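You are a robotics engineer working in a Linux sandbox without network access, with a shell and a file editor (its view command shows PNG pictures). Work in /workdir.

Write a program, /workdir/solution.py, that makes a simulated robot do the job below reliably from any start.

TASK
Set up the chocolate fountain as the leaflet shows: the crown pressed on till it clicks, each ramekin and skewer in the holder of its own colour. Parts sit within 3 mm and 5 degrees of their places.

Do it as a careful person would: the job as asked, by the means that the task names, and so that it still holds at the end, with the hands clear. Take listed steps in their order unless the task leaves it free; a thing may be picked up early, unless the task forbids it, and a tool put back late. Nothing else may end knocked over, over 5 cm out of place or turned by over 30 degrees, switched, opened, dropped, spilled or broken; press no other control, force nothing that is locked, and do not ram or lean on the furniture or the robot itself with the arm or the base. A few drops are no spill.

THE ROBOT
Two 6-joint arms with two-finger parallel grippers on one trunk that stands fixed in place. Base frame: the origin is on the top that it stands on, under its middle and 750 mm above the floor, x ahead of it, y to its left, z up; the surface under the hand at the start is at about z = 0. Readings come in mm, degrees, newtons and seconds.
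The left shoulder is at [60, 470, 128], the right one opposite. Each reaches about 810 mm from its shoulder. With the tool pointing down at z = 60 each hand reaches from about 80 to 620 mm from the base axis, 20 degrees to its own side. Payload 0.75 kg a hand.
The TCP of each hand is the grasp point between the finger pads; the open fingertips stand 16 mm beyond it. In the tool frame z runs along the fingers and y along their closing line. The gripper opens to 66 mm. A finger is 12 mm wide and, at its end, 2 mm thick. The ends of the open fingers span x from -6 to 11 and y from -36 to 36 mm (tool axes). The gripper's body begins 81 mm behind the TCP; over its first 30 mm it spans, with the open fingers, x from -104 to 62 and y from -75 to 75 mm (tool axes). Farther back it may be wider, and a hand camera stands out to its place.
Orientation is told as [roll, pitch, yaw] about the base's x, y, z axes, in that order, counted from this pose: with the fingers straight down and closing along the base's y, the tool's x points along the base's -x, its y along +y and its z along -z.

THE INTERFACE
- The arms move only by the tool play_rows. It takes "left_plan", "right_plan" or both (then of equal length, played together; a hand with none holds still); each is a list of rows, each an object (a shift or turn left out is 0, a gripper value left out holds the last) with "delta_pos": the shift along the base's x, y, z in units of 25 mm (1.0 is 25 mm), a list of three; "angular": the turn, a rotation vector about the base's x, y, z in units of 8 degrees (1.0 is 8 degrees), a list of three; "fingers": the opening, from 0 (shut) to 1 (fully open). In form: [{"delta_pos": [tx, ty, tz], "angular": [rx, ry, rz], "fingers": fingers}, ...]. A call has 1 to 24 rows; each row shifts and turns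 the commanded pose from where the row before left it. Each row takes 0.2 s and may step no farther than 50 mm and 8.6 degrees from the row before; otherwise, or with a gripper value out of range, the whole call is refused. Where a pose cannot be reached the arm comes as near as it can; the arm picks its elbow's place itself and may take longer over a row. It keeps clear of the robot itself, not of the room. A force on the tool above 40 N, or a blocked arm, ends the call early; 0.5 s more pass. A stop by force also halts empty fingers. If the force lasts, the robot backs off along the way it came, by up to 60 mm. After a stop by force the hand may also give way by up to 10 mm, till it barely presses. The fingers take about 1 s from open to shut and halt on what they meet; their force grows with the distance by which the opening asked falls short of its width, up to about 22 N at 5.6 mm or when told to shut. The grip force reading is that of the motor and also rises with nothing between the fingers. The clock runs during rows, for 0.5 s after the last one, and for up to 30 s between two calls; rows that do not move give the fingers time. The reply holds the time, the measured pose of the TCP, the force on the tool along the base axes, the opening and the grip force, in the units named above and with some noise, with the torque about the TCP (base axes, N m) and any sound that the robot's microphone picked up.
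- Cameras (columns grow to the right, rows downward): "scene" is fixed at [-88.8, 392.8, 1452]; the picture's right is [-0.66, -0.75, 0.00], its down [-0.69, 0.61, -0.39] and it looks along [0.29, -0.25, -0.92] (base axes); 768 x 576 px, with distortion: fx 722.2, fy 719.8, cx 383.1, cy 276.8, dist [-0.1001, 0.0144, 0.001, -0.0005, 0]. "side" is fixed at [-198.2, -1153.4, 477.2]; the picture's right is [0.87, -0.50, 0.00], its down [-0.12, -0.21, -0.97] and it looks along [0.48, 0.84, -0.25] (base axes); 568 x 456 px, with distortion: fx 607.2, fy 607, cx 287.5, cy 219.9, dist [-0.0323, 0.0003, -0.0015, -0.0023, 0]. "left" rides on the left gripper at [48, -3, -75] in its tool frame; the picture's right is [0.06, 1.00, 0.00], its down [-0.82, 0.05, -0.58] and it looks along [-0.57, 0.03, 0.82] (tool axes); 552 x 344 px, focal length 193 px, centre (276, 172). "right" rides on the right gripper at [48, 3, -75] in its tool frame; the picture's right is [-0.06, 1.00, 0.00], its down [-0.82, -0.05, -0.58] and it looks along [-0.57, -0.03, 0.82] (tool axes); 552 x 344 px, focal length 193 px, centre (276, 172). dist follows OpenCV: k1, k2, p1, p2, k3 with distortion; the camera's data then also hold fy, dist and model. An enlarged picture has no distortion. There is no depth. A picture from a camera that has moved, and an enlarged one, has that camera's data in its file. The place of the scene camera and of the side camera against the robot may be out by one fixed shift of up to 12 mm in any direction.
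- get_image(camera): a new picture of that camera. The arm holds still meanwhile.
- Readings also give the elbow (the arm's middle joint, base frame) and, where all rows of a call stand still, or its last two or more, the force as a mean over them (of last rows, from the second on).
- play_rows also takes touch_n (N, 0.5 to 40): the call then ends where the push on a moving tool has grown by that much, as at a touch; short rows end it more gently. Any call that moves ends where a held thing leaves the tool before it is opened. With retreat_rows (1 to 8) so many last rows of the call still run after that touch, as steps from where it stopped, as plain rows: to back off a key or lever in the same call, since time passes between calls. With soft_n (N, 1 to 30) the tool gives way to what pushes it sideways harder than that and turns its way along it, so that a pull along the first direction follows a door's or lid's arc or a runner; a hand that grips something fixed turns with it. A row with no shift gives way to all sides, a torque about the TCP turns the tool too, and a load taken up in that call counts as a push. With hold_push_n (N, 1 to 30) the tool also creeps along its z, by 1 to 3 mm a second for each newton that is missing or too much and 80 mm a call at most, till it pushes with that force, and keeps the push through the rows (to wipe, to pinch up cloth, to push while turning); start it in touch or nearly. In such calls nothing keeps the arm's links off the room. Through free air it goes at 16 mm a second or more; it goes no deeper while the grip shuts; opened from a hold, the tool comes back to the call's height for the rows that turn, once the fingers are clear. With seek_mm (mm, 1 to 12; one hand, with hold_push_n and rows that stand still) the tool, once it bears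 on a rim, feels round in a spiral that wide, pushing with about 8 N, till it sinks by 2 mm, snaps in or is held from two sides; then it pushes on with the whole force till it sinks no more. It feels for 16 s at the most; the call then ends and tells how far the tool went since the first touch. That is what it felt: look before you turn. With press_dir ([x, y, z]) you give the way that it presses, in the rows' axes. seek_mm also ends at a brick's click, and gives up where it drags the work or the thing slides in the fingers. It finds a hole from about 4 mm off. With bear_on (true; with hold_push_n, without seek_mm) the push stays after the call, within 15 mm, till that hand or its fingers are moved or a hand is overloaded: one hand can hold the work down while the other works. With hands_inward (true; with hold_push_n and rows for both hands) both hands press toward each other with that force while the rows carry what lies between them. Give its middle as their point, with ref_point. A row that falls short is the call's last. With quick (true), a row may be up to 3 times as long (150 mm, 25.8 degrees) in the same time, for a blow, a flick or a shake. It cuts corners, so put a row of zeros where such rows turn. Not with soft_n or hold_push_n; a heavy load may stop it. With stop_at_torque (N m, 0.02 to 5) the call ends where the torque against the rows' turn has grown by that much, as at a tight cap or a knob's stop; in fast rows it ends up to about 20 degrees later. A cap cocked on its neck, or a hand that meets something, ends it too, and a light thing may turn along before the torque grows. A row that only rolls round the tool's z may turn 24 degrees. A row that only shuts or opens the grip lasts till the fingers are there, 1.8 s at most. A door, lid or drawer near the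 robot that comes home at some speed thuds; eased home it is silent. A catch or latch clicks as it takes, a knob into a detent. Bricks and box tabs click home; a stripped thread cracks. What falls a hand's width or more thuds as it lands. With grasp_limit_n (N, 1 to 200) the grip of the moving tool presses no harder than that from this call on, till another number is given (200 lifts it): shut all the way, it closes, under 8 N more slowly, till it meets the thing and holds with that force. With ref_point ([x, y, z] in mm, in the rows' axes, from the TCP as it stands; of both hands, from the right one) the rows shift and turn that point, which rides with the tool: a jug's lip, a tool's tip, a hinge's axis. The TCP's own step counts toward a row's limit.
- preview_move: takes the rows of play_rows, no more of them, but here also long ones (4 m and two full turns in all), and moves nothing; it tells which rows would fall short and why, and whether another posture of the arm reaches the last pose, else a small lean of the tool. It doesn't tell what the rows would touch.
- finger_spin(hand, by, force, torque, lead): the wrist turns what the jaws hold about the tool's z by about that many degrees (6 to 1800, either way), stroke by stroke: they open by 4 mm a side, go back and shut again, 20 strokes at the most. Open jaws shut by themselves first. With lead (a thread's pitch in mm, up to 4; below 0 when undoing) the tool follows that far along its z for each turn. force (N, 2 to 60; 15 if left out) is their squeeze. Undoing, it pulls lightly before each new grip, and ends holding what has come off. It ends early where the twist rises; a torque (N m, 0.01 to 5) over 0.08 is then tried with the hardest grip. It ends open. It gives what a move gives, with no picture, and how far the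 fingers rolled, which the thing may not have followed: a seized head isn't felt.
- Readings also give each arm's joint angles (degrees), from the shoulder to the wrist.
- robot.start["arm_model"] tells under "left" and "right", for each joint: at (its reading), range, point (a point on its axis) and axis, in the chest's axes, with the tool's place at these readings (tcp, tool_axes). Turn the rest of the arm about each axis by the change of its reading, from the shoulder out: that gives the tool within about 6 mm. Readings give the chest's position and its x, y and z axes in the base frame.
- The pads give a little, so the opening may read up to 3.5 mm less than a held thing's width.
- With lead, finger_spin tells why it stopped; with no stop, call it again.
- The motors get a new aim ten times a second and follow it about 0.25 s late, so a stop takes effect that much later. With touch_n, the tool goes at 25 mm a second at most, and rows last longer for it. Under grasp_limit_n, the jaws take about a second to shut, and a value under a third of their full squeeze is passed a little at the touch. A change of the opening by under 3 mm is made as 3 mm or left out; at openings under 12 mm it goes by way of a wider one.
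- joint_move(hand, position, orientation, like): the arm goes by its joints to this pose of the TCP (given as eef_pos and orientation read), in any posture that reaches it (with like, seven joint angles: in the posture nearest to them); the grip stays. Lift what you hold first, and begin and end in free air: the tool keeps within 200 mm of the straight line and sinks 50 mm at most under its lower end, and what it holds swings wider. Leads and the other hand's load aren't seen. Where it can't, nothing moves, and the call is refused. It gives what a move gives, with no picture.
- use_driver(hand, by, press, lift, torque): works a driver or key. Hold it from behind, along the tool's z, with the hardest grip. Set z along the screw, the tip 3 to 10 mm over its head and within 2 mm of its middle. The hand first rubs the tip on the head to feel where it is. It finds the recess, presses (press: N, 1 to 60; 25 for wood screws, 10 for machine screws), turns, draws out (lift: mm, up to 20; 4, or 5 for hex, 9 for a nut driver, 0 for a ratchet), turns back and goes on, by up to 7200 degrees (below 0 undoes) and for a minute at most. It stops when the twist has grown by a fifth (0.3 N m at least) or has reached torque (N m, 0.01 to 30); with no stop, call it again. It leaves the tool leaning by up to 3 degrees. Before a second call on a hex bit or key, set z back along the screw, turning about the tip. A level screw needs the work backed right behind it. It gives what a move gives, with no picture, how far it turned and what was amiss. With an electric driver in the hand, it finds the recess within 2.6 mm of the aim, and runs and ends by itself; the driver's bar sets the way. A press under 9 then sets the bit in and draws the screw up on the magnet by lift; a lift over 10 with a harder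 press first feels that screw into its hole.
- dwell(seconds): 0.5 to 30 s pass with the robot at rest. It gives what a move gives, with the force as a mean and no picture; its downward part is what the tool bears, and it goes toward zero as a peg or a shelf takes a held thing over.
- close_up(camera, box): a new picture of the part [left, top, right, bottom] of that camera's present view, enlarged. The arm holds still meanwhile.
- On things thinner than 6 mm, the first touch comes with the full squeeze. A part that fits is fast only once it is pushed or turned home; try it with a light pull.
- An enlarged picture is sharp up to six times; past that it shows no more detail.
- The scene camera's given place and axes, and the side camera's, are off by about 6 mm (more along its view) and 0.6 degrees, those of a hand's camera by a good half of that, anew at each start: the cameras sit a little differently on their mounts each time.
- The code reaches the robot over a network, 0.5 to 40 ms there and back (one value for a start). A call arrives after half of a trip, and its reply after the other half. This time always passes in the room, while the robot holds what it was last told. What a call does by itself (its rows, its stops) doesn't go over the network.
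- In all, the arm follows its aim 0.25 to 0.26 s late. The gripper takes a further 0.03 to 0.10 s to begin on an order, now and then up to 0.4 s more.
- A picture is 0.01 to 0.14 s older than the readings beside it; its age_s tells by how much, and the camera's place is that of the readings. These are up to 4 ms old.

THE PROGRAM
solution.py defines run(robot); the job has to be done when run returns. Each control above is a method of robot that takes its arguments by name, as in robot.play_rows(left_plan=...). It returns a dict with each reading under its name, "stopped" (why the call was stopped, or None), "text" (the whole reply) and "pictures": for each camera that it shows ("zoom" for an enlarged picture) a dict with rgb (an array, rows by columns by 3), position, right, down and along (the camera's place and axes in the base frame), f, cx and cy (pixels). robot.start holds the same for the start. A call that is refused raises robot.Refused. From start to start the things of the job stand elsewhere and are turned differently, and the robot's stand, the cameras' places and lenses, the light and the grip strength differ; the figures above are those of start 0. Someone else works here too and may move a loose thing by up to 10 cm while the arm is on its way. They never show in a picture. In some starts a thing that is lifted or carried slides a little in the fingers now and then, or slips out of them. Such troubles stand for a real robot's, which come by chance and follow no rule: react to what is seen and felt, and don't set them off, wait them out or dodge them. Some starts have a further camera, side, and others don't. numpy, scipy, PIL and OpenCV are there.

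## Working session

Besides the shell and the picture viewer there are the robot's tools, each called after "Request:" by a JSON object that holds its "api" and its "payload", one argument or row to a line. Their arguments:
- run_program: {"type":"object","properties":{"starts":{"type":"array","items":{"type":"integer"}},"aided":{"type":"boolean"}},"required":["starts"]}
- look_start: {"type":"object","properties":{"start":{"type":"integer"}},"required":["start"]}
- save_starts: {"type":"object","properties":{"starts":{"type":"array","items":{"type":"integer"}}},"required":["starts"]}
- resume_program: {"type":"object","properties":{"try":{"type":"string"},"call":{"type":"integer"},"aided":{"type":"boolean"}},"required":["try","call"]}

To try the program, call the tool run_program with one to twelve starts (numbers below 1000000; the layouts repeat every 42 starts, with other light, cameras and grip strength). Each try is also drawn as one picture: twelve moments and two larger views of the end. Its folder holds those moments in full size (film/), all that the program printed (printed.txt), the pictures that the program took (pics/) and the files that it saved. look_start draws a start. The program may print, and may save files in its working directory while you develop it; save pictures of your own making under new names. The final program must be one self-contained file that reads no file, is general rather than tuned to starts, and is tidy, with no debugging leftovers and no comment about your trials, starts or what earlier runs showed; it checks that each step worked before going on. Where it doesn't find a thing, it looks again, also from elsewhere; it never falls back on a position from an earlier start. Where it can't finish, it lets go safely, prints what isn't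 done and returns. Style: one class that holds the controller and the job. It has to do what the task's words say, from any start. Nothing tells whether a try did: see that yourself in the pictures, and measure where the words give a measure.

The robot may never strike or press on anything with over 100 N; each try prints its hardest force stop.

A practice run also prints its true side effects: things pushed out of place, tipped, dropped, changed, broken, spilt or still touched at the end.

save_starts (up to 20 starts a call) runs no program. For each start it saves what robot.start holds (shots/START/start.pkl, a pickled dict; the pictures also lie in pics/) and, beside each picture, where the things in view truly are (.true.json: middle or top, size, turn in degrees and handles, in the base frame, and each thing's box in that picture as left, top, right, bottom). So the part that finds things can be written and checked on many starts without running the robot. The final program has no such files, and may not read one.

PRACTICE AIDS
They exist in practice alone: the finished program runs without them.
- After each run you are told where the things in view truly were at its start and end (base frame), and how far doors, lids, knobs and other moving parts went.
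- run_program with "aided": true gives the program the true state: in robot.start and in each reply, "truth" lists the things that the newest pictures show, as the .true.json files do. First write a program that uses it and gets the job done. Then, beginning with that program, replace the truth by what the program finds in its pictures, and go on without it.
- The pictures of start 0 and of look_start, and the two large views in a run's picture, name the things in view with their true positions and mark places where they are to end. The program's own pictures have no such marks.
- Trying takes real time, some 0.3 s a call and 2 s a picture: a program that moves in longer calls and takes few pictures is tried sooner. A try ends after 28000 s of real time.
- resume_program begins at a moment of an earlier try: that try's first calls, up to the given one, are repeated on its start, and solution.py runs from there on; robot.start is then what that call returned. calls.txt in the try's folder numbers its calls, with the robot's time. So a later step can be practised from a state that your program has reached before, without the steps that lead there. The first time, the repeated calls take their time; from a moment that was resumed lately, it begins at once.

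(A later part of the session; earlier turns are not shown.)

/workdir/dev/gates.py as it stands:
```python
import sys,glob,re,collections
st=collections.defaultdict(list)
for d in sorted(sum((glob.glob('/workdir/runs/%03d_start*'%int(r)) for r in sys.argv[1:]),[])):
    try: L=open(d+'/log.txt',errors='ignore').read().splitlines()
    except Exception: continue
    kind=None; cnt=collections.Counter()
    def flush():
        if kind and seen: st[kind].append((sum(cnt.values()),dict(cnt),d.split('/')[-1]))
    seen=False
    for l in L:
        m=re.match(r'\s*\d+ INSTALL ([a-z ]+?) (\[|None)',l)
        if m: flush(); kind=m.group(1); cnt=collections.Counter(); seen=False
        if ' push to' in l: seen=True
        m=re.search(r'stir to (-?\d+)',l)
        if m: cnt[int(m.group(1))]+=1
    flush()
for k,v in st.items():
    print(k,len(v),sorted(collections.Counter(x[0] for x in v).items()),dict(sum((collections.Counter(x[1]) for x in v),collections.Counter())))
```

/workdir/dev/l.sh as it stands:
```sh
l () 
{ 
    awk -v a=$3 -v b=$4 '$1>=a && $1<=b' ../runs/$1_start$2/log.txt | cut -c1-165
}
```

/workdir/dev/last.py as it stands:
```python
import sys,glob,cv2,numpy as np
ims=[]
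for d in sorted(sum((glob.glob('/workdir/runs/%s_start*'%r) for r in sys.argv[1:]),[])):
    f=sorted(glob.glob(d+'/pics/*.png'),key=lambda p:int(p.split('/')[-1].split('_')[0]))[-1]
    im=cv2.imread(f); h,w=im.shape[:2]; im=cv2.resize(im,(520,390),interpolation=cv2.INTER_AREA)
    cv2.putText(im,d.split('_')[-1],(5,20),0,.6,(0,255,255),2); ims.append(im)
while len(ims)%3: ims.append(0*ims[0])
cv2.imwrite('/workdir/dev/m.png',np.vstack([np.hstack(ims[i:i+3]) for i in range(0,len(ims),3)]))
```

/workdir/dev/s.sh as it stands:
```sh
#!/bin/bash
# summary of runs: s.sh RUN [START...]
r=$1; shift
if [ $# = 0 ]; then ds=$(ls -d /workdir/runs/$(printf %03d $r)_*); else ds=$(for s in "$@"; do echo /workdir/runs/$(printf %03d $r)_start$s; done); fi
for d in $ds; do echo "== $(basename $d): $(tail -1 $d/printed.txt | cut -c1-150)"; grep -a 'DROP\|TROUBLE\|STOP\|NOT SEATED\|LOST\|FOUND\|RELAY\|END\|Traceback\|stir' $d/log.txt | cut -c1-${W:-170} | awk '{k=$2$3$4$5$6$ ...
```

Request:
{"api": "run_program", "payload": {
  "starts": [106,107,108,109,110,111]
}}

```text
start 106: the program ran to its end; ended at 802 s after 611 calls; force stops 0; side effects: none; picture: runs/033_start106/film.png
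truly, at the start (base frame, mm): fountain base middle [347.0, 71.0, 54.0], turned -90.0 degrees; fountain basin middle [406.0, 308.0, 32.0], turned -90.0 degrees; auger middle [447.0, 443.0, 95.0], turned -90.0 degrees; fountain tower middle [344.0, -114.0, 77.0], turned -2.0 degrees; large tier middle [301.0, 503.0, 24.0], turned 135.0 degrees; medium tier middle [255.0, 283.0, 25.0], turned -90.0 degrees; small tier middle [360.0, -217.0, 24.0], turned -90.0 degrees; strawberry ramekin middle [268.0, -124.0, 34.0], turned -90.0 degrees; sponge ramekin middle [268.0, -212.0, 34.0], turned -90.0 degrees; marshmallow ramekin middle [241.0, -284.0, 34.0], turned 13.0 degrees; dipping skewer middle [455.0, -144.0, 88.0], turned -90.0 degrees; dipping skewer middle [452.0, -302.0, 88.0], turned -90.0 degrees; dipping skewer middle [452.0, -224.0, 88.0], turned -90.0 degrees; dipping skewer middle [455.0, -108.0, 88.0], turned -90.0 degrees; dipping skewer middle [456.0, -262.0, 88.0], turned -90.0 degrees; dipping skewer middle [455.0, -186.0, 88.0], turned -90.0 degrees
truly, at the end (base frame, mm): fountain base middle [347.0, 71.0, 54.0], turned -90.0 degrees; fountain basin middle [348.0, 71.0, 98.0], turned -120.0 degrees; auger middle [348.0, 71.0, 153.0], turned -146.0 degrees; fountain tower middle [349.0, 71.0, 147.0], turned 8.0 degrees; large tier middle [350.0, 71.0, 136.0], turned 52.0 degrees; medium tier middle [350.0, 71.0, 165.0], turned -102.0 degrees; small tier middle [349.0, 71.0, 191.0], turned -101.0 degrees; strawberry ramekin middle [273.0, 144.0, 46.0], turned -80.0 degrees; sponge ramekin middle [242.0, 70.0, 46.0], turned -93.0 degrees; marshmallow ramekin middle [272.0, -2.0, 46.0], turned 23.0 degrees; dipping skewer middle [355.0, 188.0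, 88.0], turned 29.0 degrees; dipping skewer middle [400.0, 178.0, 88.0], turned 32.0 degrees; dipping skewer middle [431.0, 154.0, 88.0], turned 40.0 degrees; dipping skewer middle [431.0, -12.0, 88.0], turned -121.0 degrees; dipping skewer middle [400.0, -36.0, 88.0], turned -68.0 degrees; dipping skewer middle [356.0, -46.0, 88.0], turned -58.0 degrees
The fountain is set up.

start 107: the program ran to its end; ended at 837 s after 621 calls; force stops 0; side effects: none; picture: runs/033_start107/film.png
truly, at the start (base frame, mm): fountain base middle [397.0, 21.0, 54.0], turned -90.0 degrees; fountain basin middle [456.0, 258.0, 32.0], turned -90.0 degrees; auger middle [497.0, 393.0, 95.0], turned -90.0 degrees; fountain tower middle [409.0, -165.0, 77.0], turned 3.0 degrees; large tier middle [281.0, 362.0, 27.0], turned 80.0 degrees; medium tier middle [305.0, 233.0, 25.0], turned -90.0 degrees; small tier middle [419.0, -255.0, 24.0], turned -4.0 degrees; strawberry ramekin middle [293.0, -196.0, 34.0], turned 5.0 degrees; sponge ramekin middle [200.0, -291.0, 27.0], turned -83.0 degrees; marshmallow ramekin middle [263.0, -389.0, 34.0], turned 68.0 degrees; dipping skewer middle [505.0, -193.0, 88.0], turned -90.0 degrees; dipping skewer middle [502.0, -352.0, 88.0], turned -90.0 degrees; dipping skewer middle [502.0, -274.0, 88.0], turned -90.0 degrees; dipping skewer middle [505.0, -158.0, 88.0], turned -90.0 degrees; dipping skewer middle [506.0, -311.0, 88.0], turned -90.0 degrees; dipping skewer middle [505.0, -236.0, 88.0], turned -90.0 degrees
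truly, at the end (base frame, mm): fountain base middle [397.0, 21.0, 54.0], turned -90.0 degrees; fountain basin middle [398.0, 20.0, 98.0], turned -109.0 degrees; auger middle [397.0, 21.0, 153.0], turned -124.0 degrees; fountain tower middle [398.0, 19.0, 147.0], turned 106.0 degrees; large tier middle [398.0, 19.0, 136.0], turned 73.0 degrees; medium tier middle [399.0, 19.0, 165.0], turned -119.0 degrees; small tier middle [399.0, 19.0, 191.0], turned -5.0 degrees; strawberry ramekin middle [321.0, 94.0, 46.0], turned -45.0 degrees; sponge ramekin middle [292.0, 22.0, 46.0], turned 72.0 degrees; marshmallow ramekin middle [321.0, -53.0, 46.0], turned 108.0 degrees; dipping skewer middle [404.0, 142.0, 88.0], turned 8.0 degrees; dipping skewer middle [446.0, 131.0, 88.0], turned 42.0 degrees; dipping skewer middle [483.0, 107.0, 88.0], turned 42.0 degrees; dipping skewer middle [481.0, -65.0, 88.0], turned -131.0 degrees; dipping skewer middle [445.0, -88.0, 88.0], turned -70.0 degrees; dipping skewer middle [403.0, -101.0, 88.0], turned -70.0 degrees
The fountain is set up.

start 108: the program ran to its end; ended at 850 s after 635 calls; force stops 0; side effects: none; picture: runs/033_start108/film.png
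truly, at the start (base frame, mm): fountain base middle [341.0, 63.0, 54.0], turned -90.0 degrees; fountain basin middle [398.0, 300.0, 32.0], turned -90.0 degrees; auger middle [438.0, 436.0, 95.0], turned -90.0 degrees; fountain tower middle [356.0, -137.0, 77.0], turned -90.0 degrees; large tier middle [247.0, 489.0, 25.0], turned 65.0 degrees; medium tier middle [247.0, 274.0, 25.0], turned -90.0 degrees; small tier middle [405.0, -393.0, 12.0], turned -90.0 degrees; strawberry ramekin middle [235.0, -143.0, 34.0], turned -167.0 degrees; sponge ramekin middle [196.0, -234.0, 34.0], turned 87.0 degrees; marshmallow ramekin middle [231.0, -324.0, 34.0], turned 44.0 degrees; dipping skewer middle [450.0, -151.0, 88.0], turned -90.0 degrees; dipping skewer middle [449.0, -309.0, 88.0], turned -90.0 degrees; dipping skewer middle [448.0, -231.0, 88.0], turned -90.0 degrees; dipping skewer middle [450.0, -116.0, 88.0], turned -90.0 degrees; dipping skewer middle [453.0, -269.0, 88.0], turned -89.0 degrees; dipping skewer middle [451.0, -193.0, 88.0], turned -90.0 degrees
truly, at the end (base frame, mm): fountain base middle [341.0, 63.0, 54.0], turned -90.0 degrees; fountain basin middle [340.0, 63.0, 98.0], turned -118.0 degrees; auger middle [341.0, 63.0, 153.0], turned -141.0 degrees; fountain tower middle [340.0, 62.0, 147.0], turned -93.0 degrees; large tier middle [340.0, 62.0, 136.0], turned -33.0 degrees; medium tier middle [339.0, 62.0, 165.0], turned -97.0 degrees; small tier middle [340.0, 63.0, 191.0], turned -131.0 degrees; strawberry ramekin middle [264.0, 135.0, 46.0], turned -157.0 degrees; sponge ramekin middle [236.0, 62.0, 46.0], turned 78.0 degrees; marshmallow ramekin middle [266.0, -10.0, 46.0], turned 64.0 degrees; dipping skewer middle [346.0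, 184.0, 88.0], turned 0.0 degrees; dipping skewer middle [389.0, 173.0, 88.0], turned 30.0 degrees; dipping skewer middle [427.0, 150.0, 88.0], turned 29.0 degrees; dipping skewer middle [429.0, -23.0, 88.0], turned -121.0 degrees; dipping skewer middle [392.0, -47.0, 88.0], turned -69.0 degrees; dipping skewer middle [351.0, -60.0, 88.0], turned -70.0 degrees
The fountain is set up.

start 109: the program ran to its end; ended at 500 s after 267 calls; force stops 0; side effects: none; picture: runs/033_start109/film.png
truly, at the start (base frame, mm): fountain base middle [347.0, 71.0, 54.0], turned -90.0 degrees; fountain basin middle [406.0, 308.0, 32.0], turned -90.0 degrees; auger middle [447.0, 443.0, 95.0], turned -90.0 degrees; fountain tower middle [360.0, -129.0, 77.0], turned -90.0 degrees; large tier middle [333.0, 501.0, 25.0], turned 86.0 degrees; medium tier middle [188.0, 363.0, 24.0], turned 8.0 degrees; small tier middle [360.0, -217.0, 24.0], turned -90.0 degrees; strawberry ramekin middle [155.0, -229.0, 27.0], turned 93.0 degrees; sponge ramekin middle [277.0, -192.0, 34.0], turned 67.0 degrees; marshmallow ramekin middle [239.0, -326.0, 34.0], turned 56.0 degrees; dipping skewer middle [455.0, -144.0, 88.0], turned -90.0 degrees; dipping skewer middle [452.0, -302.0, 88.0], turned -90.0 degrees; dipping skewer middle [452.0, -224.0, 88.0], turned -90.0 degrees; dipping skewer middle [455.0, -108.0, 88.0], turned -90.0 degrees; dipping skewer middle [456.0, -262.0, 88.0], turned -90.0 degrees; dipping skewer middle [455.0, -186.0, 88.0], turned -90.0 degrees
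truly, at the end (base frame, mm): fountain base middle [347.0, 71.0, 54.0], turned -90.0 degrees; fountain basin middle [347.0, 70.0, 98.0], turned -109.0 degrees; auger middle [447.0, 443.0, 95.0], turned -82.0 degrees; fountain tower middle [360.0, -129.0, 77.0], turned -90.0 degrees; large tier middle [333.0, 501.0, 25.0], turned 86.0 degrees; medium tier middle [188.0, 363.0, 24.0], turned 8.0 degrees; small tier middle [360.0, -217.0, 24.0], turned -90.0 degrees; strawberry ramekin middle [272.0, 143.0, 46.0], turned -58.0 degrees; sponge ramekin middle [242.0, 71.0, 46.0], turned 68.0 degrees; marshmallow ramekin middle [272.0, -2.0, 46.0], turned 87.0 degrees; dipping skewer middle [455.0, -143.0, 88.0], turned -90.0 degrees; dipping skewer middle [452.0, -302.0, 88.0], turned -90.0 degrees; dipping skewer middle [452.0, -224.0, 88.0], turned -90.0 degrees; dipping skewer middle [455.0, -109.0, 88.0], turned -90.0 degrees; dipping skewer middle [456.0, -262.0, 88.0], turned -90.0 degrees; dipping skewer middle [455.0, -186.0, 88.0], turned -90.0 degrees
Not in place: auger, tower, large tier, medium tier, small tier, crown, skewer, skewer, skewer, skewer, skewer, skewer - no grip suits the auger

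start 110: the program ran to its end; ended at 834 s after 620 calls; force stops 0; side effects: none; picture: runs/033_start110/film.png
truly, at the start (base frame, mm): fountain base middle [367.0, 40.0, 54.0], turned -93.0 degrees; fountain basin middle [437.0, 274.0, 32.0], turned -93.0 degrees; auger middle [485.0, 407.0, 95.0], turned -93.0 degrees; fountain tower middle [389.0, -144.0, 77.0], turned 9.0 degrees; large tier middle [253.0, 405.0, 27.0], turned -176.0 degrees; medium tier middle [285.0, 257.0, 25.0], turned -93.0 degrees; small tier middle [366.0, -248.0, 24.0], turned -93.0 degrees; strawberry ramekin middle [278.0, -151.0, 34.0], turned -93.0 degrees; sponge ramekin middle [251.0, -280.0, 34.0], turned 4.0 degrees; marshmallow ramekin middle [275.0, -420.0, 27.0], turned 0.0 degrees; dipping skewer middle [464.0, -179.0, 88.0], turned -93.0 degrees; dipping skewer middle [454.0, -338.0, 88.0], turned -93.0 degrees; dipping skewer middle [457.0, -260.0, 88.0], turned -93.0 degrees; dipping skewer middle [466.0, -144.0, 88.0], turned -93.0 degrees; dipping skewer middle [459.0, -297.0, 88.0], turned -93.0 degrees; dipping skewer middle [462.0, -222.0, 88.0], turned -93.0 degrees
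truly, at the end (base frame, mm): fountain base middle [367.0, 40.0, 54.0], turned -93.0 degrees; fountain basin middle [367.0, 42.0, 98.0], turned -116.0 degrees; auger middle [367.0, 41.0, 153.0], turned -141.0 degrees; fountain tower middle [367.0, 42.0, 147.0], turned 13.0 degrees; large tier middle [367.0, 43.0, 136.0], turned 168.0 degrees; medium tier middle [367.0, 42.0, 165.0], turned -108.0 degrees; small tier middle [367.0, 42.0, 191.0], turned -107.0 degrees; strawberry ramekin middle [296.0, 116.0, 46.0], turned -56.0 degrees; sponge ramekin middle [263.0, 45.0, 46.0], turned -7.0 degrees; marshmallow ramekin middle [289.0, -28.0, 46.0], turned -150.0 degrees; dipping skewer middle [380.0, 160.0, 88.0], turned 26.0 degrees; dipping skewer middle [422.0, 147.0, 88.0], turned 17.0 degrees; dipping skewer middle [455.0, 122.0, 88.0], turned 37.0 degrees; dipping skewer middle [449.0, -49.0, 88.0], turned -124.0 degrees; dipping skewer middle [413.0, -72.0, 88.0], turned -70.0 degrees; dipping skewer middle [372.0, -81.0, 88.0], turned -72.0 degrees
The fountain is set up.

start 111: the program ran to its end; ended at 959 s after 713 calls; force stops 0; side effects: none; picture: runs/033_start111/film.png
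truly, at the start (base frame, mm): fountain base middle [385.0, 20.0, 54.0], turned -89.0 degrees; fountain basin middle [440.0, 258.0, 32.0], turned -89.0 degrees; auger middle [478.0, 394.0, 95.0], turned -89.0 degrees; fountain tower middle [417.0, -179.0, 77.0], turned 104.0 degrees; large tier middle [276.0, 380.0, 27.0], turned 83.0 degrees; medium tier middle [273.0, 240.0, 25.0], turned -104.0 degrees; small tier middle [520.0, -438.0, 12.0], turned 23.0 degrees; strawberry ramekin middle [310.0, -177.0, 34.0], turned -89.0 degrees; sponge ramekin middle [194.0, -351.0, 27.0], turned 97.0 degrees; marshmallow ramekin middle [324.0, -276.0, 34.0], turned -45.0 degrees; dipping skewer middle [497.0, -193.0, 88.0], turned -89.0 degrees; dipping skewer middle [497.0, -351.0, 88.0], turned -89.0 degrees; dipping skewer middle [496.0, -273.0, 88.0], turned -89.0 degrees; dipping skewer middle [496.0, -158.0, 88.0], turned -89.0 degrees; dipping skewer middle [500.0, -311.0, 88.0], turned -89.0 degrees; dipping skewer middle [498.0, -235.0, 88.0], turned -89.0 degrees
truly, at the end (base frame, mm): fountain base middle [385.0, 20.0, 54.0], turned -89.0 degrees; fountain basin middle [386.0, 19.0, 98.0], turned -118.0 degrees; auger middle [385.0, 20.0, 153.0], turned -128.0 degrees; fountain tower middle [386.0, 19.0, 147.0], turned -175.0 degrees; large tier middle [386.0, 19.0, 136.0], turned 63.0 degrees; medium tier middle [387.0, 19.0, 165.0], turned -84.0 degrees; small tier middle [386.0, 19.0, 191.0], turned 60.0 degrees; strawberry ramekin middle [309.0, 91.0, 46.0], turned -148.0 degrees; sponge ramekin middle [280.0, 18.0, 46.0], turned -50.0 degrees; marshmallow ramekin middle [312.0, -54.0, 46.0], turned -24.0 degrees; dipping skewer middle [389.0,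 142.0, 88.0], turned 13.0 degrees; dipping skewer middle [435.0, 132.0, 88.0], turned 41.0 degrees; dipping skewer middle [471.0, 108.0, 88.0], turned 42.0 degrees; dipping skewer middle [474.0, -65.0, 88.0], turned -131.0 degrees; dipping skewer middle [435.0, -89.0, 88.0], turned -69.0 degrees; dipping skewer middle [394.0, -99.0, 88.0], turned -69.0 degrees
The fountain is set up.
```

```bash
cd /workdir/dev; ./s.sh 33 | grep -v ' stir \|LOST' | cut -c1-170; python gates.py 33; python last.py 033
```

```text
== 033_start106: The fountain is set up.
 611 END 1119s cpu 62s mem 555MB
== 033_start107: The fountain is set up.
 621 END 1091s cpu 63s mem 607MB
== 033_start108: The fountain is set up.
 635 END 1194s cpu 81s mem 648MB
== 033_start109: Not in place: auger, tower, large tier, medium tier, small tier, crown, skewer, skewer, skewer, skewer, skewer, skewer - no grip suits the auger
 177 TROUBLE RuntimeError('the auger is not where it was') < install fetch close_in aim_at
 203 FOUND auger [441.9 438.4 149.9] t164.3 None
 203   RELAY None None 7.3s
 203   RELAY None None 7.2s
 203   RELAY None None 7.5s
 203 TROUBLE RuntimeError('no grip suits the auger') < install fetch
 210 FOUND auger [441.8 438.4 149.9] t164.5 None
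 210   RELAY None None 7.5s
 210   RELAY None None 7.3s
 210 TROUBLE RuntimeError('no grip suits the auger') < install fetch
 217 FOUND auger [441.8 438.2 150.4] t164.5 None
 217   RELAY None None 7.0s
 217   RELAY None None 7.1s
 217   RELAY None None 7.3s
 217 TROUBLE RuntimeError('no grip suits the auger') < install fetch
 224 FOUND auger [441.8 438.4 150.1] t164.4 None
 224   RELAY None None 7.6s
 224   RELAY None None 7.5s
 224   RELAY None None 7.4s
 224 TROUBLE RuntimeError('no grip suits the auger') < install fetch
== 033_start110: The fountain is set up.
 121 TROUBLE RuntimeError('the ramekin is not where it was') < install fetch close_in aim_at
 131 FOUND ramekin [ 281.5 -212.1   11.8] t0.4 1
 620 END 1259s cpu 67s mem 616MB
== 033_start111: The fountain is set up.
 130   RELAY ('right', 80, 6.9) [163.2 -43.   27. ] t90.0 19.8s
 259 TROUBLE RuntimeError('the tower jams') < install place pass_gate descend
 268 TROUBLE RuntimeError('the tower jams') < install place pass_gate descend
 713 END 1377s cpu 105s mem 747MB
ramekin 19 [(0, 19)] {}
basin 6 [(0, 6)] {}
auger 5 [(0, 3), (1, 2)] {5: 2}
tower 7 [(0, 5), (1, 2)] {148: 1, 150: 1}
large tier 5 [(0, 2), (1, 2), (3, 1)] {18: 5}
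medium tier 5 [(0, 5)] {}
small tier 5 [(0, 3), (2, 1), (3, 1)] {13: 5}
crown 5 [(0, 5)] {}
skewer 30 [(0, 29), (1, 1)] {21: 1}
```

```bash
cd /workdir/dev; . ./l.sh; l 033 109 168 215 | cut -c1-220 | head -150
```

```text
 168   push to -3 h -0.4 off [ 0.3 -0.2] F [-7.3, 12.1, 0.6]
 172    locate align plate score 0.78 n 120 [-0.4 -0.   0.3] [-0.23 -0.08  0.02] sd [0.22 0.21 0.22]
 172    fit look_at left basin 0.71 n600 [345.8  70.6  77.5] t0.1 moved [-0.2 -0.6 -0.6] 0.3deg
 172 DONE basin [ 0.2 -0.8 -0.5] t0.1
 172 INSTALL auger [ 396.3 -372.4    2.5] t15.8 310s
 173   travel left [ 50. -15.  85.   0. 100.   0.] err [-0.5  3.3  1. ]
 175   plan ('right', 40, 0.5) 0.2s
 176   travel right [ 22. -19. 124.   0.  44. -23.] err [-0.3 -0.1 -0. ]
 177    fit look_at right auger 0.23 n160 [ 394.5 -365.4    4.6] t12.8 moved [1.8 2.5 3. ] 4.7deg
 177    fit look_at right auger 0.29 n131 [ 368.7 -372.9   10. ] t24.2 moved [-8.1  0.3  3.9] 16.1deg
 177 LOST auger [ 396.3 -372.4    2.5] t15.8
 177 TROUBLE RuntimeError('the auger is not where it was') < install fetch close_in aim_at
 179   travel right [-50. -15.  85.   0. 100.   0.] err [-1.6 -0.9  0.5]
 180    locate review_base plate score 0.81 n 520 [ 0. -0.  0.] [-0. -0. -0.] sd [0.07 0.07 0.1 ]
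 183 INSTALL auger None 331s
 185    fit find_again scene auger 0.69 n344 [ 396.8 -369.8   11.9] t15.8 moved [0.4 2.6 9.4] 0.1deg
 186    fit find_again scene auger 0.26 n327 [353.4  83.2  79.9] t1.0 moved [ 8.9 11.1 -2.1] 1.0deg
 186   not genuine auger 0.69 [ 396.8 -369.8   11.9] t15.8 
 202    fit fit_upright scene auger 0.73 n360 [ 397.1 -365.9   25.8] t15.9 moved [0.3 1.3 5.2] 0.4deg
 202   not genuine auger 0.73 [ 397.1 -365.9   25.8] t15.9 
 202   odd [[447, 457], [439, 69], [393, -137], [237, 27], [237, 113], [129, 631], [53, -11]]
 203   note auger 0.86 ev 0.86 [441.9 438.4 149.9] t164.3 slid 2.0 
 203 FOUND auger [441.9 438.4 149.9] t164.3 None
 203   plan None 0.2s
 203   RELAY None None 7.3s
 203   plan None 0.2s
 203   RELAY None None 7.2s
 203   plan None 0.2s
 203   RELAY None None 7.5s
 203 LOST auger [441.9 438.4 149.9] t164.3
 203 TROUBLE RuntimeError('no grip suits the auger') < install fetch
 204    locate review_base plate score 0.82 n 521 [ 0. -0.  0.] [-0. -0.  0.] sd [0.07 0.07 0.1 ]
 207 INSTALL auger None 416s
 209    fit find_again scene auger 0.82 n152 [441.8 437.8 151.9] t164.5 moved [-0.4 -0.8  1.9] 0.3deg
 210    fit find_again scene auger 0.16 n378 [345.1  79.5  81.5] t2.9 moved [ 2.8  6.6 -0.6] 2.9deg
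 210   note auger 0.82 ev 0.82 [441.8 438.4 149.9] t164.5 slid -2.0 
 210 FOUND auger [441.8 438.4 149.9] t164.5 None
 210   plan None 0.2s
 210   RELAY None None 7.5s
 210   plan None 0.2s
 210   RELAY None None 7.3s
 210   plan None 0.2s
 210   RELAY None None 7.3s
 210 LOST auger [441.8 438.4 149.9] t164.5
 210 TROUBLE RuntimeError('no grip suits the auger') < install fetch
 211    locate review_base plate score 0.81 n 521 [ 0. -0.  0.] [-0. -0.  0.] sd [0.07 0.07 0.1 ]
 214 INSTALL auger None 459s
```

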